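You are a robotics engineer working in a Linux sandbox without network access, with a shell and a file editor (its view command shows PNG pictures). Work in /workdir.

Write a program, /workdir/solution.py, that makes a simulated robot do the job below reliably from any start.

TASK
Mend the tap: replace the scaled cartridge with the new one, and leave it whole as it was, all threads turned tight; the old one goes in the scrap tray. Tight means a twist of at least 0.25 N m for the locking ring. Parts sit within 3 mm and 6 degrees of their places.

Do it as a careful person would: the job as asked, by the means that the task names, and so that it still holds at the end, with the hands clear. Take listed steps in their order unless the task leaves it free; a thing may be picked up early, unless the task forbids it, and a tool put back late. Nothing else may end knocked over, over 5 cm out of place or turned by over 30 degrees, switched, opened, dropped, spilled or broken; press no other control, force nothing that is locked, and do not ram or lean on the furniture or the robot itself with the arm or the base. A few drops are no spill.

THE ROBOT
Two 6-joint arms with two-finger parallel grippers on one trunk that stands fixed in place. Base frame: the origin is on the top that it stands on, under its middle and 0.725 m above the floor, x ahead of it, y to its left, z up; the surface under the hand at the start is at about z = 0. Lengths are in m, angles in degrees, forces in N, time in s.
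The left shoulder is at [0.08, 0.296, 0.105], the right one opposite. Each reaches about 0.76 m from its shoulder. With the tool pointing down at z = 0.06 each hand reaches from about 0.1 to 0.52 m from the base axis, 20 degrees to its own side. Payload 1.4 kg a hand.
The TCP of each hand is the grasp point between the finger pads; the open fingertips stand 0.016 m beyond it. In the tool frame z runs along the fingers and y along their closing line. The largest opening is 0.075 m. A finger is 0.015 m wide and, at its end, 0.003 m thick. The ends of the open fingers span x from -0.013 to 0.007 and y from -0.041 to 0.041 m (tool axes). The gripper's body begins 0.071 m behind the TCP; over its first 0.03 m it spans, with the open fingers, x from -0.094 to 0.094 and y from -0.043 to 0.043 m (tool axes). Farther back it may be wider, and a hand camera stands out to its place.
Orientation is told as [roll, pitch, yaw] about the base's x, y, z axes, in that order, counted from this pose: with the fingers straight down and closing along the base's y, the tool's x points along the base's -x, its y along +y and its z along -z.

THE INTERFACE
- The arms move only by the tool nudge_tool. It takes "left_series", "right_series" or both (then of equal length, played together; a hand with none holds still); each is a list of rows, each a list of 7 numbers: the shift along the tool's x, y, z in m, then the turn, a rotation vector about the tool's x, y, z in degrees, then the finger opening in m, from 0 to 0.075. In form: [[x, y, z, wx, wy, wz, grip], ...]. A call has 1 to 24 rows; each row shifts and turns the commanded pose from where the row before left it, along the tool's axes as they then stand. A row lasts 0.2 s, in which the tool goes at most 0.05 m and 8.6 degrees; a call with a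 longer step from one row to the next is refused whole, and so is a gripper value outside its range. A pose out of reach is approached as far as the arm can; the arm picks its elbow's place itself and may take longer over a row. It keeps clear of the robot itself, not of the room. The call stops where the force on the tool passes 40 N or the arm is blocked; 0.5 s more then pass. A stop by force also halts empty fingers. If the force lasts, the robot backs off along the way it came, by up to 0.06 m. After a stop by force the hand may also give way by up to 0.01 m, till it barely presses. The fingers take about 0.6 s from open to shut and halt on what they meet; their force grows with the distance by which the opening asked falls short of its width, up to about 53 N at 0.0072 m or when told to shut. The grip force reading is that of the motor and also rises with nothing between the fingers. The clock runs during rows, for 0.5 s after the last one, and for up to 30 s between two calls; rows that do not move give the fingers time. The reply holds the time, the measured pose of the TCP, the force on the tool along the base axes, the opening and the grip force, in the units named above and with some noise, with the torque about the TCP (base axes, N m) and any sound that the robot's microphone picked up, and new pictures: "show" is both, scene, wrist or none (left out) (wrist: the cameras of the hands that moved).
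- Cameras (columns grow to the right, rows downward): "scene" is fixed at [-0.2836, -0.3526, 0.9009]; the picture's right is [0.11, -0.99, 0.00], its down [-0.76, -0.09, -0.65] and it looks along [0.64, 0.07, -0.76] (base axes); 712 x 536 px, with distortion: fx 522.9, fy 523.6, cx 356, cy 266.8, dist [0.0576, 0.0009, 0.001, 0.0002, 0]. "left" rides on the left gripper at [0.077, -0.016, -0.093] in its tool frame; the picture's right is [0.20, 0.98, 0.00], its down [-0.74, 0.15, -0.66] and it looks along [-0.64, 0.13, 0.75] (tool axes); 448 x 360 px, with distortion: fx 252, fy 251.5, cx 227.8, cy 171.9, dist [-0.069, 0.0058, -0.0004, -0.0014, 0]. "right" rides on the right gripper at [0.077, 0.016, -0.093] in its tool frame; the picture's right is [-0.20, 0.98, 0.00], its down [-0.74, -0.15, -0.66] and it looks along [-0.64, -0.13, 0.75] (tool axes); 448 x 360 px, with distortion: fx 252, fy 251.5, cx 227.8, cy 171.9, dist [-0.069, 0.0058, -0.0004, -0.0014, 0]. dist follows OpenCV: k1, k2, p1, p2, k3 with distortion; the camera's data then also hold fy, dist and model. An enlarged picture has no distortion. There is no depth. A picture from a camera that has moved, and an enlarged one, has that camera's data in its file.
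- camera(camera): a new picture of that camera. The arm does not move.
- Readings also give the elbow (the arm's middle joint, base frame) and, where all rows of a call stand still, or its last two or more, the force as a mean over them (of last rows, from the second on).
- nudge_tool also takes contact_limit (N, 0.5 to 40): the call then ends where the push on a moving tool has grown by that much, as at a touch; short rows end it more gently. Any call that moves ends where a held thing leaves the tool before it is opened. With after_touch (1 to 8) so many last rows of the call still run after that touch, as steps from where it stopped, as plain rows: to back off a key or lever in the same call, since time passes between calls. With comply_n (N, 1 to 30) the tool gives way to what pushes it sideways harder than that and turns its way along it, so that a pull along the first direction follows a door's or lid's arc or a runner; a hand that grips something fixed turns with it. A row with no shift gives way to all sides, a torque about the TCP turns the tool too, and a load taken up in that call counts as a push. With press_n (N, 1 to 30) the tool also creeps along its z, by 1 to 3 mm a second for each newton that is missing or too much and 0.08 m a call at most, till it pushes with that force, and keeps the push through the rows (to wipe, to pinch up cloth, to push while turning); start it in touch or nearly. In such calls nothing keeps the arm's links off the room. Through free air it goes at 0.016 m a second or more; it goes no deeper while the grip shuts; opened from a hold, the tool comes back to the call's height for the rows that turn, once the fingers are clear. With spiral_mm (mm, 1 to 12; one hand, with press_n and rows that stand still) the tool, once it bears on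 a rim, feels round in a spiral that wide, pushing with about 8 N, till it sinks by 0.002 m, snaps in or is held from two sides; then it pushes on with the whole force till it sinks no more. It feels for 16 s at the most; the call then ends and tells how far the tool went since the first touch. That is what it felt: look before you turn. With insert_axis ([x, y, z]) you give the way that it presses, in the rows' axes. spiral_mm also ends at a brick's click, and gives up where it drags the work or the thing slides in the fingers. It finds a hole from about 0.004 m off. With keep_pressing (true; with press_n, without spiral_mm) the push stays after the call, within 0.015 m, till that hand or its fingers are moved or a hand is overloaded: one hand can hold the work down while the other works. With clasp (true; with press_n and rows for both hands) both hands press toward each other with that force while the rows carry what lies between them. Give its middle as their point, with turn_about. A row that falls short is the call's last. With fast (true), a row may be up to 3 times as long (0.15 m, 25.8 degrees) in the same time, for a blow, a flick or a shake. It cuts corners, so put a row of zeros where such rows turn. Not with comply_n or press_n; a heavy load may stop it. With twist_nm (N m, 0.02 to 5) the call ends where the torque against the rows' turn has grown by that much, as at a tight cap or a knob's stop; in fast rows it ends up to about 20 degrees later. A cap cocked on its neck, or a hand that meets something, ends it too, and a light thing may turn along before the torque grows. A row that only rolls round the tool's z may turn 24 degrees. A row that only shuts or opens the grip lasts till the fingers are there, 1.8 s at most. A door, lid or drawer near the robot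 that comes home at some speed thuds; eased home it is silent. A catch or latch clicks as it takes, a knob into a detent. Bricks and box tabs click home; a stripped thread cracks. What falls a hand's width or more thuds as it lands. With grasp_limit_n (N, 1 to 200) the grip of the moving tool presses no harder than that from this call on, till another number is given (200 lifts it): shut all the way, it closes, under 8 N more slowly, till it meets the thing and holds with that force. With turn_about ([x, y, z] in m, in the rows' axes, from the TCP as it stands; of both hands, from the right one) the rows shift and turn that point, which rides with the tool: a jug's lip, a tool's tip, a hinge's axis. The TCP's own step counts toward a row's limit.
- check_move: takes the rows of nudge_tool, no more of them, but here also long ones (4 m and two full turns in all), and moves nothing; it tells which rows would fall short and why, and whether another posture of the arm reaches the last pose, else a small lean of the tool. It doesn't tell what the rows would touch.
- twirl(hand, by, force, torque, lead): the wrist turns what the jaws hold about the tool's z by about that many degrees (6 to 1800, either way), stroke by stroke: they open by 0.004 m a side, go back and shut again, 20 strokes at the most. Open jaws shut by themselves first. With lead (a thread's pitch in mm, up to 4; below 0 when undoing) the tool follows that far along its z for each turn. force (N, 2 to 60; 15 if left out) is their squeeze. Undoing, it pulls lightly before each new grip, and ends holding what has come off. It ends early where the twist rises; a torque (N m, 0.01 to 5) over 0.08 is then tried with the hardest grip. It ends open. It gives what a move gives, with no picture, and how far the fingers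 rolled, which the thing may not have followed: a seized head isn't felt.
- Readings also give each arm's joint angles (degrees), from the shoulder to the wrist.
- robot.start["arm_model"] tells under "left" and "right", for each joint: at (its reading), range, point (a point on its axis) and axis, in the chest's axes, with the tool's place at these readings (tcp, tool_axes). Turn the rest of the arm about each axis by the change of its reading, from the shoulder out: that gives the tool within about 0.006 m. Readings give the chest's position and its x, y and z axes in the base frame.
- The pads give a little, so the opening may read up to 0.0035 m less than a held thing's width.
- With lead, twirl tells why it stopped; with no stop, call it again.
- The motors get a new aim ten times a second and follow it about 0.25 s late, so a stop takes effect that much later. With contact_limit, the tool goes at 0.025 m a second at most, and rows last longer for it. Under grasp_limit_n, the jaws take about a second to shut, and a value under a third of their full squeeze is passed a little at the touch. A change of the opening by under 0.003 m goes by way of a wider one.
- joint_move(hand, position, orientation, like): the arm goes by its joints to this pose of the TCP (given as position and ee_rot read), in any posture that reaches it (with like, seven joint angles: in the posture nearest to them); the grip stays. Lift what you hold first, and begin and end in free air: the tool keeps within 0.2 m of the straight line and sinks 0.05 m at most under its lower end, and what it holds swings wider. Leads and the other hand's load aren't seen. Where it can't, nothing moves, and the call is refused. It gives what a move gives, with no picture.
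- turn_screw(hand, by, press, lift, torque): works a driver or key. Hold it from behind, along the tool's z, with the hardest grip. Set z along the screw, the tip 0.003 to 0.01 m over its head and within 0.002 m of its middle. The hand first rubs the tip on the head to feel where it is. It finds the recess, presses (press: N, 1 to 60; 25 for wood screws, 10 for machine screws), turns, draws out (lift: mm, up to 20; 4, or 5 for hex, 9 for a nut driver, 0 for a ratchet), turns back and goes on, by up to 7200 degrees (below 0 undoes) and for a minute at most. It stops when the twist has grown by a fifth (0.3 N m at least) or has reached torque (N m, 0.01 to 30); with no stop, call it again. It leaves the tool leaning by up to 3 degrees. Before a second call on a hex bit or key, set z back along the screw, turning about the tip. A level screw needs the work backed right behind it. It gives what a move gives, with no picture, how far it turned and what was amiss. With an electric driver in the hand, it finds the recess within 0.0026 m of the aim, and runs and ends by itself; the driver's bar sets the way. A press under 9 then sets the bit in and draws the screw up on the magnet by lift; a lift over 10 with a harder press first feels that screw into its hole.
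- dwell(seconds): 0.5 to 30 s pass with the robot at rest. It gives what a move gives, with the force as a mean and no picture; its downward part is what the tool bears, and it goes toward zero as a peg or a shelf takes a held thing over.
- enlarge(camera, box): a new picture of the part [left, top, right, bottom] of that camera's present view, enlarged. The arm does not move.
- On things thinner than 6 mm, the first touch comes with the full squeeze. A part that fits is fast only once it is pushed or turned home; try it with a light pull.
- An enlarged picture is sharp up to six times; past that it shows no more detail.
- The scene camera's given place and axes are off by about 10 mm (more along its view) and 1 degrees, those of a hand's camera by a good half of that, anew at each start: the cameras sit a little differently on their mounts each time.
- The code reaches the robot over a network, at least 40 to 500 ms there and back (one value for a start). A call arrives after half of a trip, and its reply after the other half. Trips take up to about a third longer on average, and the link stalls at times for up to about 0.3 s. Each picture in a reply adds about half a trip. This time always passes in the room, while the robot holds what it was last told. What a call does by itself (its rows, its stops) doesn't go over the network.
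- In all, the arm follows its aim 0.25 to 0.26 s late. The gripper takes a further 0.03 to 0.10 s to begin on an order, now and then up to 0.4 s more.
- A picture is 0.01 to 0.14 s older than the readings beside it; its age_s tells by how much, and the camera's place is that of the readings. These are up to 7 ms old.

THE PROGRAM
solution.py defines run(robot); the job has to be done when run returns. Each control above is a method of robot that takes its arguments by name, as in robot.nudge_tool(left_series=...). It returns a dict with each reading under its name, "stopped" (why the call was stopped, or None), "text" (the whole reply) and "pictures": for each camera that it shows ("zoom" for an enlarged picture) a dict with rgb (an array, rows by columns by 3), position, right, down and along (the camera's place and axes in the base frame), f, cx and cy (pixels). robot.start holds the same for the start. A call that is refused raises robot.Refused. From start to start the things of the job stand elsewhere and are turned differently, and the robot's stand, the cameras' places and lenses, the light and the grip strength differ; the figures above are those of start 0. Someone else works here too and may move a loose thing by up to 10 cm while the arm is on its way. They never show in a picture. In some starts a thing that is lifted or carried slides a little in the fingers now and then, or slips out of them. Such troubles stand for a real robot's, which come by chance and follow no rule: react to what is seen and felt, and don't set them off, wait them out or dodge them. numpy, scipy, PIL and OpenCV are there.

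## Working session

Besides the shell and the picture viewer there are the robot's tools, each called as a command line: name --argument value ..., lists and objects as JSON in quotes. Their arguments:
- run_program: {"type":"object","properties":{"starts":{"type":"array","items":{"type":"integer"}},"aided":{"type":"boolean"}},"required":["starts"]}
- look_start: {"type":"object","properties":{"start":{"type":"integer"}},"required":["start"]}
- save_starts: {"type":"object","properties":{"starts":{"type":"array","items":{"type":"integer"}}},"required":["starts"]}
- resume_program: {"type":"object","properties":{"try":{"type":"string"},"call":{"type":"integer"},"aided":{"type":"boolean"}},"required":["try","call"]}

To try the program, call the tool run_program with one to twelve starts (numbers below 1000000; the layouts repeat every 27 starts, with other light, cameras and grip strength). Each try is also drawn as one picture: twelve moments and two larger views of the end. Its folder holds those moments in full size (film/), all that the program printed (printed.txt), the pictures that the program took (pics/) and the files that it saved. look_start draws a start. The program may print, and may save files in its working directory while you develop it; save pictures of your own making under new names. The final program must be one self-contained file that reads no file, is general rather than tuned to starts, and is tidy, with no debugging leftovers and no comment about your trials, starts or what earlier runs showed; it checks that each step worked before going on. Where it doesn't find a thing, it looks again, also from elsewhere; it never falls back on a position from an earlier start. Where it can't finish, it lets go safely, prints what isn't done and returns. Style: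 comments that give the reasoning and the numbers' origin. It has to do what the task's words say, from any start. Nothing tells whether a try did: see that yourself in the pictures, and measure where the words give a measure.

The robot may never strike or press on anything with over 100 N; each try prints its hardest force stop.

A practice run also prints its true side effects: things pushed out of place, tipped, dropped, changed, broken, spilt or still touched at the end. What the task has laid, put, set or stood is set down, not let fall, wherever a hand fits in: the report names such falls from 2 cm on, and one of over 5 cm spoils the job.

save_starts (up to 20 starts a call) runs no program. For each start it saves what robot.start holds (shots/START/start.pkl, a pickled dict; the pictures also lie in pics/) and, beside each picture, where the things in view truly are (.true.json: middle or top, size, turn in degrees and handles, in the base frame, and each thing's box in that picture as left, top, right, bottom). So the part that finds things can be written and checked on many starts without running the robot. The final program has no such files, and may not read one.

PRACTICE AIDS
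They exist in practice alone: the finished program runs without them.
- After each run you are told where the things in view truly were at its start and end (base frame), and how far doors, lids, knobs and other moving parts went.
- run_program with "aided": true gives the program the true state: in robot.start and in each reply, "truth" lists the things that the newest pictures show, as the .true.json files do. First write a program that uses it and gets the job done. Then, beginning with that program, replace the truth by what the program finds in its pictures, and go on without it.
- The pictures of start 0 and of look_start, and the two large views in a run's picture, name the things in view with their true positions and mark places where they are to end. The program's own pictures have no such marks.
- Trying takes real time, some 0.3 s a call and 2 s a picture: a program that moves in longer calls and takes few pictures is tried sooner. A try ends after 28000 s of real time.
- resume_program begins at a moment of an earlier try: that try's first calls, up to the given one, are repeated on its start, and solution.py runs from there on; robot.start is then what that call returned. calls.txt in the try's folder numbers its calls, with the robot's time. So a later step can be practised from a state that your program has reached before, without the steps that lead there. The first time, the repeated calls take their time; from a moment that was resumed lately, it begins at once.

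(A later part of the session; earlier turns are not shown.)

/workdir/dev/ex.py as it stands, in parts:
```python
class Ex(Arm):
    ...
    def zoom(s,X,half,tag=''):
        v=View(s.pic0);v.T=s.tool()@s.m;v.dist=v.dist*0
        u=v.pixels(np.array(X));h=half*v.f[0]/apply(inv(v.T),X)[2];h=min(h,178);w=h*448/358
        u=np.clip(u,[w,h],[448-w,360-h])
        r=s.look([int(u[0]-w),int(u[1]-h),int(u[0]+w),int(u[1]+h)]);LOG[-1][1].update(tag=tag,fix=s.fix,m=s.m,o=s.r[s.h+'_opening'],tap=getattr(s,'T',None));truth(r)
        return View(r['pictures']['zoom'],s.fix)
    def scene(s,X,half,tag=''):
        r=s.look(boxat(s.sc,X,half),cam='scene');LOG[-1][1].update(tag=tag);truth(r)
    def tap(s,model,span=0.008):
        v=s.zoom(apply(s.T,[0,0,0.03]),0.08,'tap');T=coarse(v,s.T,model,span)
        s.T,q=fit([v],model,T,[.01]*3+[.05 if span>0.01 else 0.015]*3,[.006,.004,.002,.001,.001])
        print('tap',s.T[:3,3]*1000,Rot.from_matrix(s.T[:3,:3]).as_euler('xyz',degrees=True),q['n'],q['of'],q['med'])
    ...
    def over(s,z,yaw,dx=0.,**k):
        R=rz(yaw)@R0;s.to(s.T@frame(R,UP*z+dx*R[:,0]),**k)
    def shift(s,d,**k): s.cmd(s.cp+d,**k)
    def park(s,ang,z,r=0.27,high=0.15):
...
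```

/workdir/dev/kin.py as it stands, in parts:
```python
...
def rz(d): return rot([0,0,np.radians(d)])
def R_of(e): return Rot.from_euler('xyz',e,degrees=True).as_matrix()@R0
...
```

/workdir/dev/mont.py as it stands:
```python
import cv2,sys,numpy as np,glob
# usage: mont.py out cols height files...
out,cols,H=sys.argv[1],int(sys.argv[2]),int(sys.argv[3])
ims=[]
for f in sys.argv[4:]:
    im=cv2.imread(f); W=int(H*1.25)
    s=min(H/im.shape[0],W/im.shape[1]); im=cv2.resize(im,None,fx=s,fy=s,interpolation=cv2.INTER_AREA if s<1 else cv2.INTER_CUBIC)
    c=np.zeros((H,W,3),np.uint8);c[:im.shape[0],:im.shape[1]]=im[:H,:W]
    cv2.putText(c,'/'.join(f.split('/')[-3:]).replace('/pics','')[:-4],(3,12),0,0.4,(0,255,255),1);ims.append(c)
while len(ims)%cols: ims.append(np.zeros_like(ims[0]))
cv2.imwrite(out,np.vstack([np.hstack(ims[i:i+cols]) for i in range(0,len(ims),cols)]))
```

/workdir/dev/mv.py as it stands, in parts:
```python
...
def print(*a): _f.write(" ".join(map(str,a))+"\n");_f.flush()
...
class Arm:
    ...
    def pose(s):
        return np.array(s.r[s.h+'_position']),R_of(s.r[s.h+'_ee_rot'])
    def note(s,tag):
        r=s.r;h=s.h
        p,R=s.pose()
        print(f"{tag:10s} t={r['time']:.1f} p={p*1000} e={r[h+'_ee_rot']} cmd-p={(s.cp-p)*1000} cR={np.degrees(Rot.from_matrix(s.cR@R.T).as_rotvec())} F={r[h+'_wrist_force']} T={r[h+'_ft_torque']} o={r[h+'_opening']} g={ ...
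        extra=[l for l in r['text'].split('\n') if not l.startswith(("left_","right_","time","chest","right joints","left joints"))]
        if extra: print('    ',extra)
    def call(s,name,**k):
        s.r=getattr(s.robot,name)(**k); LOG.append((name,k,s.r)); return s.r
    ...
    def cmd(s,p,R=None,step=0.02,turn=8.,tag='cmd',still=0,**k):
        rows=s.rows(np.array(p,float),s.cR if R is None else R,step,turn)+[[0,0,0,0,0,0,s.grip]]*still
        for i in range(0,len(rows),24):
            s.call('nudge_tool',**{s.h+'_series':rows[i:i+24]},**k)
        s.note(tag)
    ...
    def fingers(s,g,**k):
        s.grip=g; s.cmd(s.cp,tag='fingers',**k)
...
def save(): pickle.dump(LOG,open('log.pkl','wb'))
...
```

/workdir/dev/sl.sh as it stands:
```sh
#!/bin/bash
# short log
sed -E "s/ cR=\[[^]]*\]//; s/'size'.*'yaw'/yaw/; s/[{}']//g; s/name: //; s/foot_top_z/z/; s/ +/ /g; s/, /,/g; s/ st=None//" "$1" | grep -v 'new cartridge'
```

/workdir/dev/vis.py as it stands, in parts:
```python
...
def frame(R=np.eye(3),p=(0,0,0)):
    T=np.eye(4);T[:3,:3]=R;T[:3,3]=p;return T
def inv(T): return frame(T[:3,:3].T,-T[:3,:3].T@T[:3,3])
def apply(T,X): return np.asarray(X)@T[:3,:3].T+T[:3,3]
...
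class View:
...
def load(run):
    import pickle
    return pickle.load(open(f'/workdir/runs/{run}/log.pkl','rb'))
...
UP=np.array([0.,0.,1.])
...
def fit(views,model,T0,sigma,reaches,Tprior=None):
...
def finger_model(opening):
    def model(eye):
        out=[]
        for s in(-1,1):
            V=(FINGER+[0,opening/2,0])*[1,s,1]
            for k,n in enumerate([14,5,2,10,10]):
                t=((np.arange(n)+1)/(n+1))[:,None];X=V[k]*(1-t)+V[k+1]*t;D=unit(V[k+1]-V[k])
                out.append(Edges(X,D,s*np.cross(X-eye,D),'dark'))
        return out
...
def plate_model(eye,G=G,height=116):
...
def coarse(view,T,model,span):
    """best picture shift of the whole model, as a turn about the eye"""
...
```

View /workdir/pics/a.png

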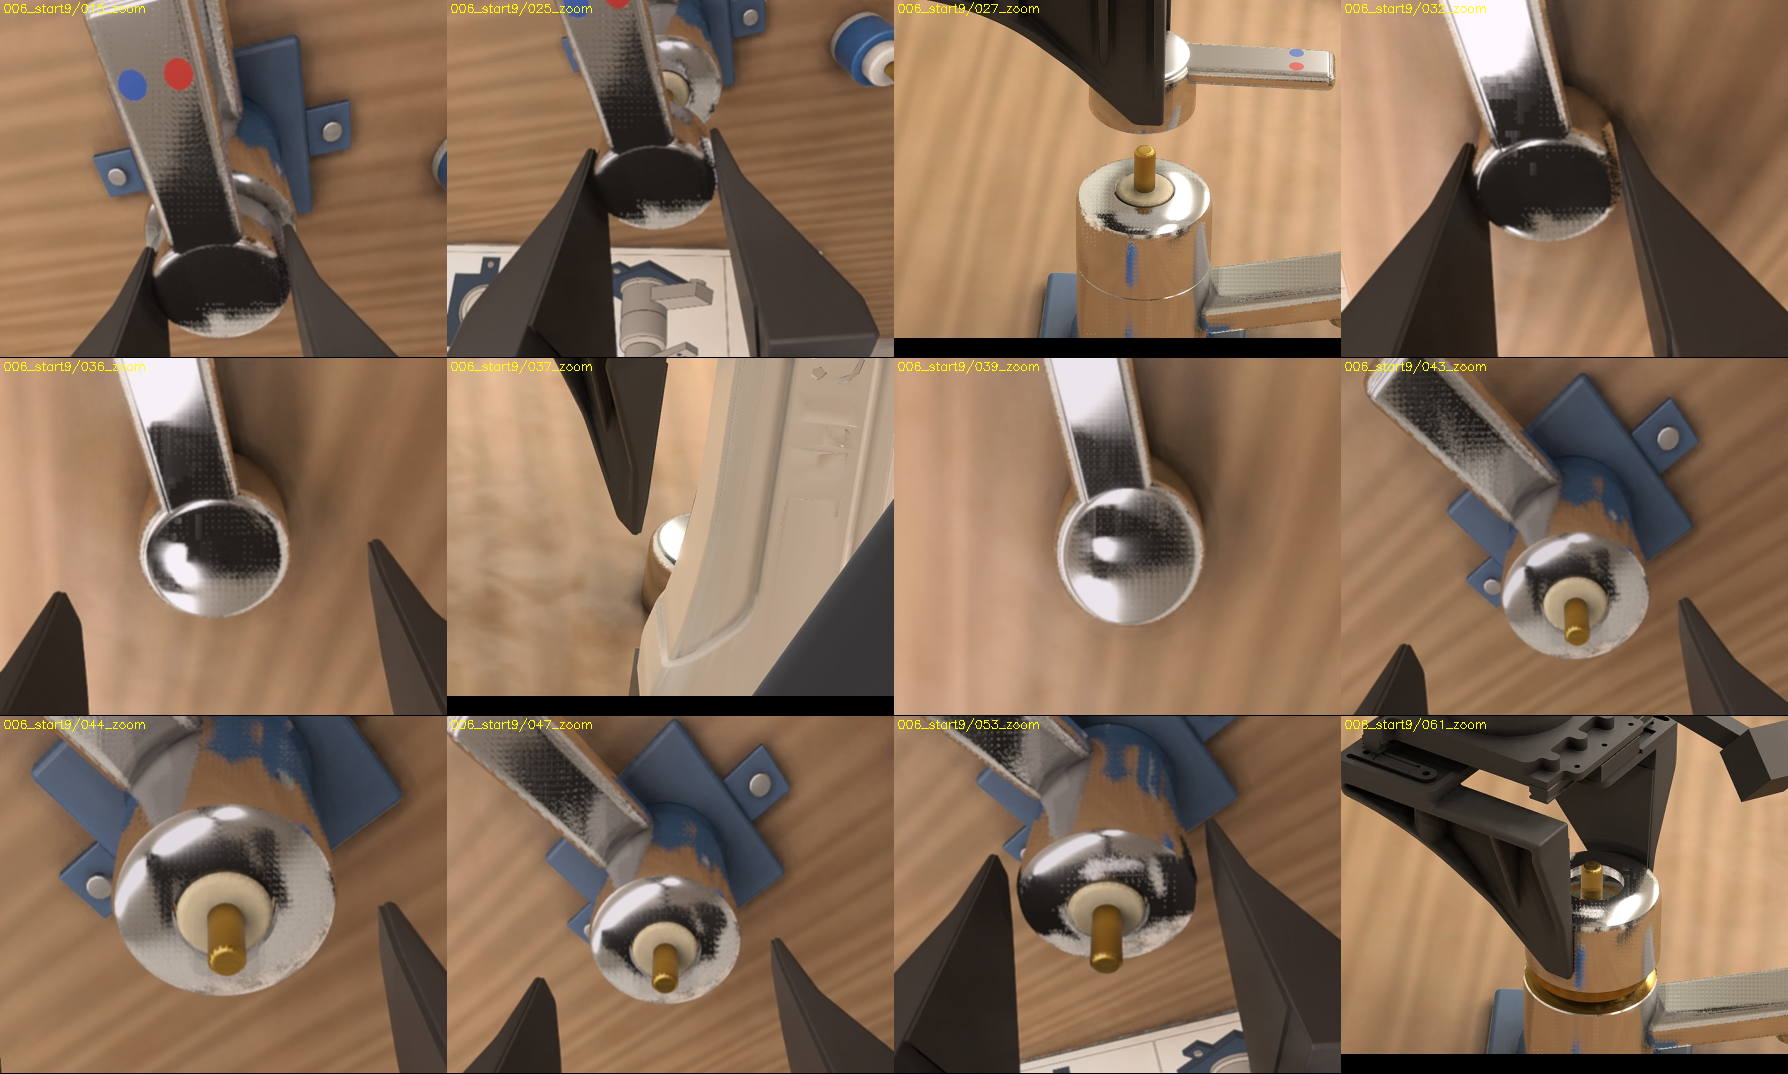

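```bash
cd /workdir; sed -i 's/s\*np.cross(X-eye,D),/-s*np.cross(X-eye,D),/' dev/vis.py
cat > dev/t7.py <<'E'
import pickle,sys
exec(open('/workdir/dev/kin.py').read());exec(open('/workdir/dev/vis.py').read())
np.set_printoptions(precision=2,suppress=True,linewidth=200)
for run,i in (('006_start9',9),('005_start9',9),('005_start6',6),('005_start25',25),('005_start12',12)):
    st=pickle.load(open(f'/workdir/shots/{i}/start.pkl','rb'));h='left' if i==12 else 'right'
    m0=inv(frame(R_of(st[h+'_ee_rot']),st[h+'_position']))@View(st['pictures'][h]).T
    z=[r['pictures']['zoom'] for n,k,r in load(run) if n=='look' and k['box']==[100,90,348,290]][0]
    for pic in (z,st['pictures'][h]):
        v=View(pic);v.T=m0
        m=finger_model(.075);T=coarse(v,np.eye(4),m,0.012)
        T,q=fit([v],m,T,[.006,.004,.006,.01,.01,.01],[.004,.003,.002,.001,.0006],np.eye(4))
        print('mount',T[:3,3]*1000,Rot.from_matrix(T[:3,:3]).as_rotvec(degrees=True),q['n'],q['of'],q['med'])
        if run[:3]=='006' and pic is z: S=dict(m0=m0,m=inv(T)@m0,pic0={**st['pictures'][h],'rgb':np.zeros((360,448,3))},sc={**st['pictures']['scene'],'rgb':np.zeros((536,712,3))})
pickle.dump(S,open('/workdir/dev/state9.pkl','wb'))
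E
python3 dev/t7.py
cat >> dev/ex.py <<'E'
    def resume(s):
        s.__dict__.update(pickle.load(open('/workdir/dev/state9.pkl','rb')));s.fix=inv(s.m0)@s.m
        s.T=frame(Rot.from_euler('xyz',[1.1,3.8,-45.4],degrees=True).as_matrix(),[.3313,-.2268,.0007])
E
cat > dev/e4.py <<'E'
def run(robot):
  try:
    P=np.array([0.336,-0.23,0])
    a=Ex(robot,'right');a.resume();a.grip=0
    a.shift(a.T[:3,2]*0.055,step=0.005,tag='lift')
    a.zoom(a.pose()[0]-UP*0.03,0.075,'held');a.scene(P+UP*0.09,0.07,'dome off')
    a.park(-33,0.024)
    plate=lambda eye: plate_model(eye,G,88)
    a.over(0.145,60,0.02,n=2);a.tap(plate,0.02);a.zoom(apply(a.T,[0,0,0.08]),0.04,'ring');a.scene(P+UP*0.08,0.04,'ring')
    a.over(0.12,60,n=2);a.tap(plate)
    a.over(0.076,60);a.zoom(apply(a.T,[0,0,0.07]),0.05,'ring')
    a.fingers(0,grasp_limit_n=200,still=2)
    for i in range(3):
        a.call('twirl',hand='right',by=-540,force=40,lead=-1.5,torque=1.0);a.note('twirl');a.scene(P+UP*0.08,0.05,'twirl')
        if a.r['right_grasp_force']>5: break
  finally: save()
E
cat dev/kin.py dev/mv.py dev/vis.py dev/ex.py dev/e4.py > solution.py; tail -2 runs/006_start9/calls.txt
```

```text
mount [ 1.45 -3.91  0.74] [-0.55  0.1   0.21] 66 70 0.18945010461478082
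mount [ 1.52 -4.05  0.45] [-0.74  0.29  0.21] 79 79 0.08952000268496293
mount [ 1.44 -3.91  0.73] [-0.56  0.1   0.21] 66 70 0.1797000726075641
mount [ 1.52 -4.05  0.45] [-0.74  0.29  0.21] 79 79 0.08952000268496293
mount [2.91 6.28 7.63] [ 0.15  0.37 -0.12] 73 73 0.09792941384274247
mount [3.01 6.14 7.49] [ 0.14  0.34 -0.15] 82 82 0.07835382157991325
mount [-0.16  1.91  2.39] [0.   0.02 0.11] 40 42 0.15002501068458302
mount [-0.4   1.55  2.85] [0.04 0.06 0.06] 45 46 0.10452562769742856
mount [-4.8  -2.74 -2.59] [-0.12  0.57 -0.04] 71 71 0.12417866962230728
mount [-4.82 -2.85 -2.69] [-0.02  0.59  0.01] 82 82 0.09965177590535668
51 54.9 s nudge_tool
52 55.0 s enlarge
```

resume_program --try "006_start9" --call 51 --aided true

```text
start 9: the program ran to its end; ended at 311 s after 33 calls; force stops 0; side effects: none; picture: runs/007_start9/film.png
truly, at the start (base frame, m): new cartridge middle [0.267, -0.116, 0.033], turned -36.0 degrees; cover dome middle [0.336, -0.23, 0.07], turned -45.0 degrees; tap handle middle [0.316, -0.25, 0.103], turned -45.0 degrees; scrap tray top [0.456, -0.585, 0.004], turned -92.0 degrees; scrap tray middle [0.456, -0.585, 0.011], turned -92.0 degrees; leaflet middle [0.626, -0.086, 0.133], turned -59.0 degrees
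truly, at the end (base frame, m): new cartridge middle [0.267, -0.116, 0.033], turned -36.0 degrees; locking ring middle [0.336, -0.23, 0.071], turned 108.0 degrees; cover dome middle [0.288, -0.451, 0.018], turned -91.0 degrees; tap handle middle [0.19, -0.511, 0.013], turned -114.0 degrees; scaled cartridge middle [0.336, -0.23, 0.075], turned -45.0 degrees; scrap tray top [0.456, -0.585, 0.004], turned -92.0 degrees; leaflet middle [0.626, -0.086, 0.133], turned -59.0 degrees; scrap tray middle [0.456, -0.585, 0.011], turned -92.0 degrees
```

```bash
cd /workdir; R=$(ls -d runs/*|tail -1); dev/sl.sh $R/log.txt | grep -v '^goto\|tap handle' | awk '!/TRUE/ || !s[$0]++' | cut -c1-400
```

```text
lift t=57.4 p=[ 335.6 -233.2 143. ] e=[4.2,0.9,14.5] cmd-p=[-0.6 -0.5 -1.4] F=[-1.8,0.3,-2.0] T=[0.03,-0.05,-0.05] o=0.0565 g=27.3
 TRUE locking ring,centre: [0.336,-0.23,0.069],yaw: -45.0,tilt: 0,z: [0.056,0.081]
 TRUE cover dome,centre: [0.339,-0.232,0.139],yaw: -45.0,tilt: 0,z: [0.121,0.157]
 TRUE scaled cartridge,centre: [0.336,-0.23,0.075],yaw: -45.0,tilt: 0,z: [0.042,0.108]
down t=65.4 p=[ 287.6 -449.2 23.1] e=[4.2,0.9,-32.4] cmd-p=[ -2. 3.1 -16.7] F=[0.2,-0.6,0.9] T=[-0.02,0.05,0.01] o=0.0564 g=27.3 st=stopped in row 11 (right hand): the force on the tool changed by as much as was asked; the commanded pose now lies on the rows line,as far along as the tool got
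 ["stopped in row 11 (right hand): the force on the tool changed by as much as was asked; the commanded pose now lies on the rows line,as far along as the tool got"]
 TRUE cover dome,centre: [0.288,-0.451,0.018],yaw: -92.0,tilt: 1,z: [0.0,0.036]
fingers t=66.6 p=[ 286.9 -448.4 23.1] e=[4.2,1.2,-32.4] cmd-p=[ 0.7 -0.8 0. ] F=[0.0,0.0,0.4] T=[0.0,-0.01,-0.02] o=0.0748 g=0.0
clear t=67.9 p=[ 286.6 -447.9 58.6] e=[4.2,1.8,-32.4] cmd-p=[ 1. -1.3 4.5] F=[-0.7,0.0,-0.5] T=[-0.03,-0.01,0.01] o=0.0748 g=0.0
 TRUE cover dome,centre: [0.288,-0.451,0.018],yaw: -91.0,tilt: 0,z: [0.0,0.036]
tap [ 332.1 -220.1 1.9] [ 1. 3.1 -45. ] 96 96 0.08969308263140743
tap [ 332.5 -222.7 1.5] [ 0.8 3.2 -45.1] 81 81 0.08270339090452401
fingers t=82.6 p=[ 335. -227.8 76.6] e=[2.7,0.8,15.0] cmd-p=[0.8 1.3 1.2] F=[-0.3,0.2,0.6] T=[-0.1,-0.01,-0.03] o=0.0493 g=58.2
twirl t=155.6 p=[ 332.5 -226.6 73.1] e=[-1.6,-3.3,138.0] cmd-p=[3.3 0.1 4.7] F=[0.5,0.0,0.5] T=[-0.01,0.0,-0.02] o=0.0751 g=0.1
 [fingers rolled: -151.0,strokes: 5]
 TRUE locking ring,centre: [0.336,-0.23,0.07],yaw: 103.0,tilt: 0,z: [0.057,0.082]
twirl t=231.6 p=[ 334.1 -227.4 68.1] e=[-1.9,-3.2,138.2] cmd-p=[1.7 0.9 9.7] F=[1.2,-0.6,0.2] T=[-0.03,0.01,0.01] o=0.0751 g=0.1
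 [fingers rolled: -162.0,strokes: 4]
 TRUE locking ring,centre: [0.336,-0.23,0.07],yaw: -100.0,tilt: 0,z: [0.058,0.083]
twirl t=310.7 p=[ 334.9 -227.8 64.5] e=[2.5,-2.2,57.4] cmd-p=[ 0.9 1.3 13.3] F=[0.9,0.2,1.0] T=[0.01,0.03,-0.06] o=0.0751 g=0.0 st=the twist at the wrist rose to the torque asked for
 [fingers rolled: -210.0,strokes: 4,stopped: the twist at the wrist rose to the torque asked for]
 TRUE locking ring,centre: [0.336,-0.23,0.071],yaw: 108.0,tilt: 0,z: [0.059,0.084]
```

```bash
cd /workdir
python3 dev/mont.py pics/a.png 4 358 $(ls runs/007_start9/pics/*zoom.png | sed -n '1,4p;6,20p' | head -12); ls runs/007_start9/pics/*zoom.png | wc -l; tail -8 runs/007_start9/calls.txt
```

```text
14
77 81.1 s enlarge
78 82.6 s nudge_tool
79 155.6 s twirl
80 155.7 s enlarge
81 231.6 s twirl
82 231.8 s enlarge
83 310.7 s twirl
84 310.8 s enlarge
```

View /workdir/pics/a.png

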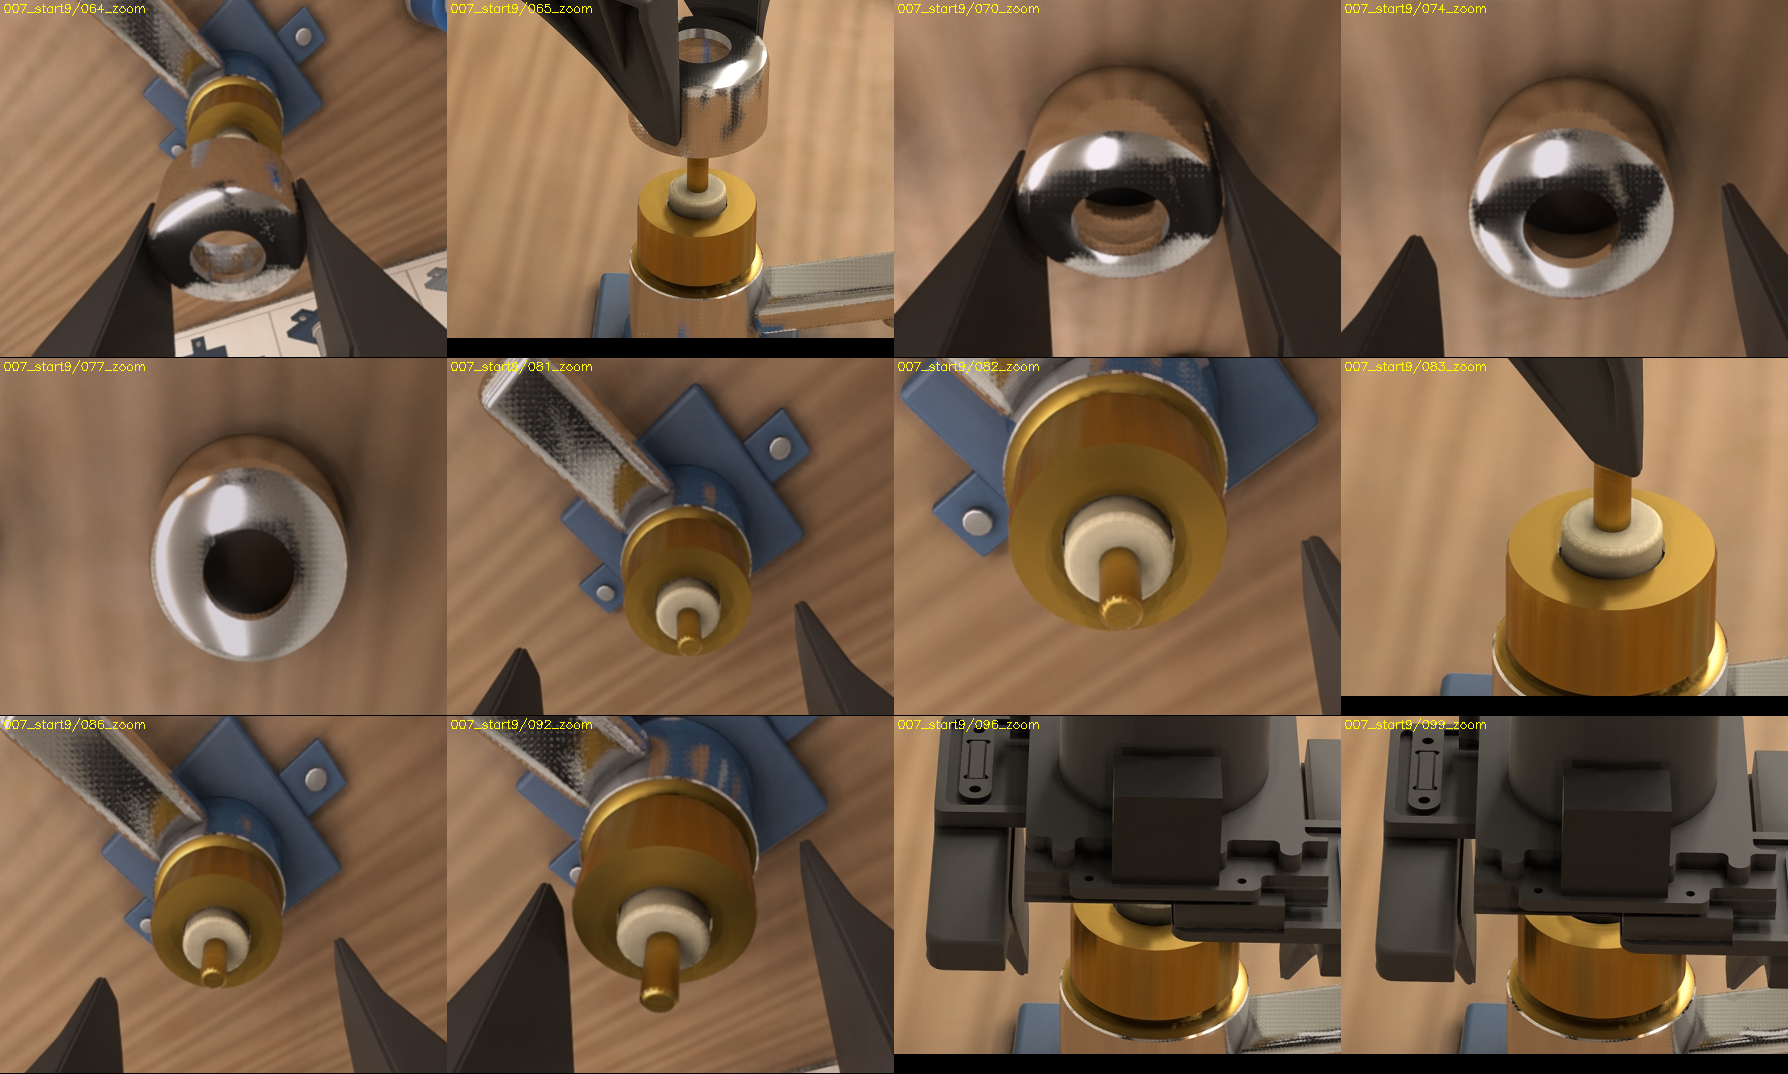

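```bash
cd /workdir; cat > dev/e5.py <<'E'
def run(robot):
  try:
    P=np.array([0.336,-0.23,0])
    a=Ex(robot,'right');a.resume();a.grip=0.07
    a.T=frame(Rot.from_euler('xyz',[.8,3.2,-45.1],degrees=True).as_matrix(),[.3325,-.2227,.0015])
    plate=lambda eye: plate_model(eye,G,88)
    a.fingers(0.07)
    def roll(d,lift=0,**k):
        a.cmd(a.cp+lift*UP,a.cR@rz(-d),tag='roll',**k)
    roll(-90)
    z=0.076
    for i in range(8):
        a.tap(plate);a.over(z,-30,n=2,tol=0.001)
        a.fingers(0,grasp_limit_n=50)
        if i==0:
            for j in range(4): roll(5)
            roll(70)
        else: roll(90)
        roll(90);a.tap(plate)
        z0=a.pose()[0][2]
        a.shift(UP*0.008,step=0.003,tag='pull',still=2)
        if a.pose()[0][2]-z0>0.004: break
        a.shift(-UP*0.008,tag='back')
        a.fingers(0.07);roll(-180,turn=23);z+=0.001
    a.scene(P+UP*0.08,0.05,'ring loose')
    a.shift(a.T[:3,2]*0.045,step=0.005,tag='lift');roll(-90)
    a.zoom(a.pose()[0]-UP*0.03,0.06,'held');a.scene(P+UP*0.09,0.05,'ring off')
    a.park(-12,0.02)
    a.over(0.13,60,0.02,n=2);a.tap(plate,0.02);a.zoom(apply(a.T,[0,0,0.08]),0.04,'cart');a.scene(P+UP*0.08,0.04,'cart')
  finally: save()
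E
cat dev/kin.py dev/mv.py dev/vis.py dev/ex.py dev/e5.py > solution.py
```

```text
(no output)
```

resume_program --try "007_start9" --call 78 --aided true

```text
start 9: the program ran to its end; ended at 232 s after 108 calls; force stops 0; side effects: none; picture: runs/008_start9/film.png
truly, at the start (base frame, m): new cartridge middle [0.267, -0.116, 0.033], turned -36.0 degrees; cover dome middle [0.336, -0.23, 0.07], turned -45.0 degrees; tap handle middle [0.316, -0.25, 0.103], turned -45.0 degrees; scrap tray top [0.456, -0.585, 0.004], turned -92.0 degrees; scrap tray middle [0.456, -0.585, 0.011], turned -92.0 degrees; leaflet middle [0.626, -0.086, 0.133], turned -59.0 degrees
truly, at the end (base frame, m): new cartridge middle [0.267, -0.116, 0.033], turned -36.0 degrees; locking ring middle [0.322, -0.356, 0.013], turned -159.0 degrees; cover dome middle [0.288, -0.451, 0.018], turned -91.0 degrees; scaled cartridge middle [0.336, -0.23, 0.075], turned -45.0 degrees; scrap tray top [0.456, -0.585, 0.004], turned -92.0 degrees; leaflet middle [0.626, -0.086, 0.133], turned -59.0 degrees; scrap tray middle [0.456, -0.585, 0.011], turned -92.0 degrees
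```

```bash
cd /workdir; R=$(ls -d runs/*|tail -1); dev/sl.sh $R/log.txt | grep -v '^goto\|tap handle\|cover dome\|^back\|stopped in' | awk '!/TRUE/ || !s[$0]++' | cut -c1-170
```

```text
fingers t=83.3 p=[ 334.7 -227.8 76.3] e=[2.6,0.9,14.8] cmd-p=[ 0. -0.2 0. ] F=[-0.6,-1.0,-1.4] T=[-0.03,0.01,0.0] o=0.0703 g=0.1
roll t=86.3 p=[ 334.9 -225.3 77.6] e=[-0.7,3.4,-74.7] cmd-p=[-0.2 -2.7 -1.3] F=[3.1,0.2,0.7] T=[-0.03,0.02,0.02] o=0.0703 g=0.0
 TRUE locking ring,centre: [0.336,-0.23,0.069],yaw: -45.0,tilt: 0,z: [0.056,0.081]
 TRUE scaled cartridge,centre: [0.336,-0.23,0.075],yaw: -45.0,tilt: 0,z: [0.042,0.108]
tap [ 336.7 -226.8 3.6] [ 1.4 1.7 -45.3] 95 98 0.15153674964429126
fingers t=89.9 p=[ 337.2 -230.2 79.4] e=[0.5,2.0,-75.4] cmd-p=[ 0.5 -2.9 -1.3] F=[-0.5,0.4,0.5] T=[-0.02,-0.04,-0.01] o=0.0492 g=45.0
roll t=90.8 p=[ 337.2 -230.5 79.5] e=[0.8,2.1,-71.8] cmd-p=[ 0.5 -2.6 -1.4] F=[-0.3,2.6,-0.2] T=[-0.35,0.6,-0.13] o=0.0492 g=45.4
roll t=91.6 p=[ 337.1 -229.7 79.3] e=[1.1,1.9,-67.0] cmd-p=[ 0.6 -3.4 -1.2] F=[1.1,0.4,0.9] T=[-0.31,0.6,-0.07] o=0.0492 g=45.2
roll t=92.5 p=[ 337.1 -229.9 79.4] e=[1.3,2.1,-61.8] cmd-p=[ 0.6 -3.2 -1.3] F=[1.3,1.6,0.2] T=[-0.29,0.53,-0.07] o=0.0492 g=45.3
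roll t=93.3 p=[ 337.2 -229.5 79.2] e=[1.7,1.8,-57.0] cmd-p=[ 0.5 -3.6 -1.1] F=[0.6,1.7,1.0] T=[-0.42,0.48,-0.08] o=0.0492 g=45.7
roll t=95.8 p=[ 336.9 -228.4 78. ] e=[3.0,-0.6,13.3] cmd-p=[ 0.8 -4.7 0.1] F=[-0.2,0.8,0.0] T=[0.0,-0.01,-0.05] o=0.0491 g=44.7
roll t=98.8 p=[ 334.4 -226.9 76.5] e=[0.5,-3.3,103.7] cmd-p=[ 3.3 -6.2 1.6] F=[4.1,3.4,0.8] T=[-0.25,0.49,-0.06] o=0.0493 g=44.0
 TRUE locking ring,centre: [0.336,-0.23,0.07],yaw: 136.0,tilt: 0,z: [0.057,0.082]
tap [ 330.9 -226.1 0.2] [ 0.1 2.7 -45. ] 74 74 0.08332220637236523
pull t=100.9 p=[ 334. -227.3 76.6] e=[0.6,-3.3,103.7] cmd-p=[ 3.7 -5.8 9.5] F=[-1.0,-0.6,-6.0] T=[0.31,-0.46,-0.09] o=0.0493 g=43.7
fingers t=102.8 p=[ 335.9 -230.1 77. ] e=[0.4,-2.2,103.8] cmd-p=[ 1.8 -3. 1.1] F=[1.5,0.6,0.7] T=[0.07,0.05,-0.02] o=0.07 g=0.1
roll t=105.0 p=[ 339.1 -229.8 79.9] e=[0.5,1.9,-74.9] cmd-p=[-1.4 -3.3 -1.8] F=[-0.3,0.0,-0.3] T=[0.01,0.0,0.02] o=0.07 g=0.0
tap [ 336.3 -226.6 3.6] [ 1.5 1.6 -45.1] 100 103 0.16426446435703665
fingers t=108.6 p=[ 336.8 -229.3 80.1] e=[0.7,2.0,-75.5] cmd-p=[-1.3 -2.4 -1. ] F=[1.7,0.7,0.1] T=[-0.17,0.29,-0.03] o=0.0494 g=45.9
roll t=111.6 p=[ 336.3 -228.1 78.9] e=[2.9,-0.5,13.5] cmd-p=[-0.8 -3.6 0.2] F=[-3.8,-0.5,-0.2] T=[0.2,-0.1,-0.03] o=0.049 g=44.9
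roll t=114.7 p=[ 334.4 -226.9 77.3] e=[0.4,-3.5,104.3] cmd-p=[ 1.1 -4.8 1.8] F=[1.7,-0.1,1.1] T=[0.09,0.26,-0.03] o=0.049 g=45.0
 TRUE locking ring,centre: [0.336,-0.23,0.07],yaw: -44.0,tilt: 0,z: [0.058,0.083]
tap [ 330.5 -226. 0.2] [ 0. 2.7 -45. ] 73 73 0.07606378514622314
pull t=116.7 p=[ 333.7 -227.5 77.4] e=[0.7,-3.5,104.3] cmd-p=[ 1.8 -4.2 9.7] F=[1.0,-0.7,-6.1] T=[0.05,0.05,-0.05] o=0.049 g=45.0
fingers t=118.7 p=[ 335.2 -228.9 77.3] e=[0.4,-2.9,104.3] cmd-p=[ 0.3 -2.8 1.8] F=[1.5,0.0,-1.4] T=[0.06,0.01,-0.01] o=0.0701 g=0.0
roll t=120.9 p=[ 336.2 -229. 80.9] e=[0.4,2.2,-75.0] cmd-p=[-0.7 -2.7 -1.8] F=[-0.7,0.6,-0.1] T=[-0.02,0.0,0.01] o=0.0701 g=0.1
 TRUE locking ring,centre: [0.336,-0.23,0.07],yaw: -43.0,tilt: 0,z: [0.058,0.083]
tap [ 336.6 -226.4 3.6] [ 1.5 1.7 -45.2] 98 101 0.1474801731173211
fingers t=122.8 p=[ 336.6 -228.3 81.2] e=[0.5,2.2,-75.3] cmd-p=[-1.1 -3.4 -2.1] F=[-1.6,1.0,-0.2] T=[-0.11,-0.04,0.05] o=0.0492 g=45.9
roll t=125.8 p=[ 335.5 -228.1 79.8] e=[3.0,-0.6,13.7] cmd-p=[-0. -3.6 -0.7] F=[1.0,-0.1,-0.5] T=[0.04,0.01,-0.08] o=0.0492 g=45.8
roll t=128.9 p=[ 334.8 -228.7 78.2] e=[0.4,-3.0,103.6] cmd-p=[ 0.7 -3. 0.9] F=[1.5,2.1,-0.3] T=[0.02,-0.31,-0.1] o=0.0489 g=45.3
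 TRUE locking ring,centre: [0.336,-0.23,0.071],yaw: 136.0,tilt: 0,z: [0.059,0.084]
tap [ 330.5 -225.7 0.1] [ 0. 2.7 -44.9] 76 76 0.09196268663582888
pull t=130.9 p=[ 334.2 -228.7 78.4] e=[0.6,-2.9,103.7] cmd-p=[ 1.3 -3. 8.7] F=[-1.5,-1.1,-7.9] T=[0.09,-0.34,-0.1] o=0.0489 g=45.3
fingers t=132.8 p=[ 334.4 -228.1 79.3] e=[-0.1,-2.9,103.8] cmd-p=[ 1.1 -3.6 -0.2] F=[1.7,-0.3,1.5] T=[0.03,0.05,-0.01] o=0.0699 g=0.0
roll t=135.2 p=[ 337.1 -228.4 80.3] e=[0.4,2.1,-75.3] cmd-p=[-1.6 -3.3 -1.2] F=[2.5,0.4,1.2] T=[0.0,0.06,0.03] o=0.0699 g=0.1
tap [ 336.2 -226.7 3.6] [ 1.5 1.5 -45.1] 102 103 0.16104322809401095
fingers t=137.9 p=[ 336.7 -229.1 81.8] e=[0.6,2.2,-75.3] cmd-p=[-2. -3.8 -0.5] F=[0.9,0.8,-0.1] T=[-0.06,0.19,-0.04] o=0.0494 g=44.6
roll t=140.9 p=[ 335.3 -228.6 80.6] e=[3.0,-0.8,13.5] cmd-p=[-0.6 -4.3 0.7] F=[-0.2,-0.6,0.4] T=[0.09,0.02,-0.07] o=0.0493 g=44.6
roll t=144.0 p=[ 335.1 -228.7 79.6] e=[0.0,-3.2,104.3] cmd-p=[-0.4 -4.2 1.7] F=[4.0,1.0,0.2] T=[-0.09,0.23,-0.07] o=0.049 g=44.2
 TRUE locking ring,centre: [0.336,-0.23,0.072],yaw: -43.0,tilt: 0,z: [0.059,0.084]
tap [ 330.5 -225.8 0.2] [ -0. 2.7 -44.9] 76 76 0.10220853569728161
pull t=146.1 p=[ 333.7 -228.8 79.7] e=[0.3,-3.2,104.2] cmd-p=[ 1. -4.1 9.6] F=[0.9,-0.8,-7.0] T=[-0.05,0.02,0.02] o=0.049 g=44.6
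fingers t=148.0 p=[ 334.3 -229.2 79.8] e=[0.2,-3.0,104.5] cmd-p=[ 0.4 -3.7 1.5] F=[2.4,0.1,-1.1] T=[0.08,0.02,-0.03] o=0.07 g=0.0
roll t=150.2 p=[ 335.8 -229.7 83.2] e=[0.4,2.2,-74.6] cmd-p=[-1.1 -3.2 -1.9] F=[3.4,1.2,0.9] T=[0.01,0.07,0.03] o=0.07 g=0.1
tap [ 336.5 -226.4 3.9] [ 1.5 1.6 -45.1] 93 95 0.14317487140182533
fingers t=154.2 p=[ 337. -229.5 84.2] e=[0.7,2.0,-75.3] cmd-p=[ 0.1 -2.9 -1.7] F=[-1.5,0.0,0.1] T=[-0.01,0.04,0.0] o=0.0493 g=45.0
roll t=157.2 p=[ 336.5 -228.1 83.1] e=[3.0,-0.8,14.0] cmd-p=[ 0.6 -4.3 -0.6] F=[-2.5,-1.3,-0.8] T=[0.27,0.12,-0.11] o=0.0491 g=45.0
roll t=160.2 p=[ 334.6 -227. 81.4] e=[0.4,-3.4,104.6] cmd-p=[ 2.5 -5.4 1.1] F=[4.8,1.5,1.5] T=[-0.1,0.53,-0.04] o=0.0491 g=44.5
 TRUE locking ring,centre: [0.336,-0.23,0.073],yaw: 137.0,tilt: 0,z: [0.06,0.085]
tap [ 330.7 -225.8 0.1] [ -0. 2.6 -45. ] 73 73 0.08103924062075409
pull t=162.3 p=[ 333.9 -227. 81.6] e=[0.6,-3.4,104.6] cmd-p=[ 3.2 -5.4 8.9] F=[1.2,0.0,-7.3] T=[0.0,0.15,-0.06] o=0.0491 g=44.8
fingers t=164.2 p=[ 335.3 -228.3 82.5] e=[-0.2,-2.6,104.8] cmd-p=[ 1.8 -4.1 0. ] F=[1.1,-0.1,0.7] T=[0.0,0.03,0.06] o=0.07 g=0.0
roll t=166.4 p=[ 338.2 -228.5 84.3] e=[0.7,2.0,-74.6] cmd-p=[-1.1 -3.9 -1.8] F=[3.1,-0.3,1.4] T=[0.01,0.01,0.04] o=0.07 g=0.0
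tap [ 336.3 -226.6 3.9] [ 1.4 1.6 -45.3] 98 101 0.18182484747578012
fingers t=170.0 p=[ 336.5 -229.4 84.3] e=[0.7,2.0,-75.6] cmd-p=[-1.5 -3.8 -1.1] F=[0.7,0.4,0.8] T=[-0.18,0.54,0.04] o=0.0491 g=46.1
roll t=173.1 p=[ 335.9 -228.3 83.2] e=[3.1,-0.7,13.3] cmd-p=[-0.9 -4.9 0. ] F=[1.0,0.7,0.4] T=[-0.13,-0.05,-0.1] o=0.0491 g=45.8
roll t=176.1 p=[ 334.7 -227.8 81.5] e=[0.6,-3.4,103.6] cmd-p=[ 0.3 -5.4 1.7] F=[4.5,1.8,0.9] T=[-0.18,0.56,-0.05] o=0.0491 g=46.4
 TRUE locking ring,centre: [0.336,-0.23,0.073],yaw: -44.0,tilt: 0,z: [0.061,0.086]
tap [ 330.5 -225.9 0.3] [ -0. 2.7 -45. ] 74 74 0.07612376411628632
pull t=178.2 p=[ 333.6 -228.2 81.8] e=[0.8,-3.4,103.7] cmd-p=[ 1.4 -5. 9.4] F=[0.5,-0.1,-6.7] T=[0.0,0.19,-0.07] o=0.0491 g=45.6
fingers t=180.1 p=[ 334.8 -229. 82.7] e=[0.4,-2.8,103.9] cmd-p=[ 0.2 -4.2 0.5] F=[1.7,-0.2,-0.1] T=[0.07,0.02,-0.02] o=0.07 g=0.0
roll t=182.3 p=[ 335.4 -229.6 84.8] e=[0.1,2.0,-75.1] cmd-p=[-0.4 -3.6 -1.6] F=[-1.3,0.5,-0.8] T=[0.01,0.01,0.05] o=0.07 g=0.0
 TRUE locking ring,centre: [0.336,-0.23,0.073],yaw: -43.0,tilt: 0,z: [0.061,0.086]
tap [ 336.4 -226.6 3.5] [ 1.5 1.6 -45.2] 95 97 0.15226598570899247
fingers t=185.9 p=[ 336.9 -229.2 85.4] e=[0.7,2.1,-75.5] cmd-p=[-0.4 -3.3 -0.6] F=[2.2,-0.9,0.3] T=[-0.01,0.06,0.05] o=0.0489 g=45.4
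roll t=188.9 p=[ 336.9 -228. 84.1] e=[2.9,-0.9,13.4] cmd-p=[-0.4 -4.5 0.7] F=[-0.2,-1.4,-1.5] T=[0.17,0.07,-0.06] o=0.0491 g=44.9
roll t=192.0 p=[ 334.6 -226.9 82.4] e=[0.5,-3.5,104.0] cmd-p=[ 1.9 -5.6 2.4] F=[3.3,1.7,0.5] T=[-0.06,0.37,-0.07] o=0.0491 g=44.3
 TRUE locking ring,centre: [0.336,-0.23,0.074],yaw: 136.0,tilt: 0,z: [0.062,0.087]
tap [ 330.7 -225.9 0.1] [ -0. 2.7 -44.9] 74 74 0.08302584015277732
pull t=194.1 p=[ 333.7 -227.2 82.5] e=[0.7,-3.5,103.9] cmd-p=[ 2.8 -5.3 10.3] F=[0.3,0.0,-6.0] T=[-0.03,0.33,-0.01] o=0.0491 g=44.5
fingers t=196.0 p=[ 334.1 -227.9 84.1] e=[-0.1,-2.6,104.5] cmd-p=[ 2.4 -4.6 0.7] F=[1.3,0.6,0.4] T=[0.07,0.02,0.01] o=0.0701 g=0.2
roll t=198.2 p=[ 337.3 -228.2 86.2] e=[0.5,2.1,-75.1] cmd-p=[-0.8 -4.3 -1.4] F=[3.3,0.2,0.8] T=[0.04,0.02,0.05] o=0.0701 g=0.2
 TRUE locking ring,centre: [0.336,-0.23,0.074],yaw: 137.0,tilt: 0,z: [0.062,0.087]
tap [ 336.2 -226.4 3.7] [ 1.4 1.6 -45.2] 101 102 0.14114549004323784
fingers t=201.8 p=[ 336.9 -230.6 86.8] e=[0.8,2.1,-75.6] cmd-p=[-1.5 -3.2 -2. ] F=[3.0,1.2,2.6] T=[-0.04,0.08,-0.01] o=0.0495 g=45.3
roll t=204.8 p=[ 336.7 -228.8 85.3] e=[3.1,-1.3,13.9] cmd-p=[-1.3 -5. -0.5] F=[-0.9,0.9,-0.1] T=[-0.03,0.02,-0.02] o=0.0495 g=45.4
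roll t=207.9 p=[ 334.4 -227.5 84.5] e=[0.0,-3.2,103.8] cmd-p=[ 1. -6.3 0.3] F=[1.7,1.8,-0.4] T=[0.0,-0.01,-0.04] o=0.0495 g=45.1
 TRUE locking ring,centre: [0.336,-0.23,0.076],yaw: -44.0,tilt: 1,z: [0.063,0.089]
tap [ 330.7 -226.5 0.1] [ -0.1 2.6 -45.1] 75 75 0.08050359819746264
pull t=210.0 p=[ 332.7 -228.6 90.8] e=[0.1,-2.9,104.1] cmd-p=[ 2.7 -5.2 2. ] F=[0.9,-0.5,-0.7] T=[0.06,0.01,0.0] o=0.0495 g=45.4
 TRUE locking ring,centre: [0.334,-0.232,0.082],yaw: -44.0,tilt: 1,z: [0.069,0.095]
lift t=212.6 p=[ 335.2 -230.1 136.8] e=[0.0,-2.9,104.4] cmd-p=[ 1.7 -5.1 1. ] F=[-0.7,0.0,-2.2] T=[0.07,0.0,0.0] o=0.0495 g=45.3
roll t=215.7 p=[ 336.2 -231.2 138.7] e=[2.1,-0.6,15.2] cmd-p=[ 0.7 -4. -0.9] F=[-0.6,-0.3,-0.2] T=[-0.04,0.0,0.01] o=0.0495 g=45.8
 TRUE locking ring,centre: [0.335,-0.233,0.128],yaw: -133.0,tilt: 1,z: [0.115,0.142]
 TRUE locking ring,centre: [0.322,-0.356,0.013],yaw: -159.0,tilt: 1,z: [0.0,0.026]
fingers t=224.1 p=[ 325. -354.8 23.6] e=[2.1,-0.9,-10.8] cmd-p=[ 0. -0.2 0. ] F=[-1.1,0.3,0.1] T=[-0.01,-0.03,0.03] o=0.0749 g=0.1
clear t=225.4 p=[ 324.8 -355.4 58.8] e=[2.1,-0.5,-10.9] cmd-p=[0.2 0.4 4.8] F=[0.3,0.3,-0.6] T=[-0.04,-0.02,0.03] o=0.0749 g=0.0
 TRUE locking ring,centre: [0.322,-0.356,0.013],yaw: -159.0,tilt: 0,z: [0.0,0.025]
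tap [ 332. -221. 1.4] [ 1. 3.3 -45.1] 91 91 0.07933394031383922
```

```bash
cd /workdir
python3 dev/mont.py pics/a.png 4 358 $(ls runs/008_start9/pics/*zoom.png | tail -11)  $(ls runs/008_start9/pics/*zoom.png | sed -n 3p); tail -3 runs/008_start9/calls.txt
```

```text
184 230.7 s enlarge
185 231.2 s enlarge
186 231.4 s enlarge
```

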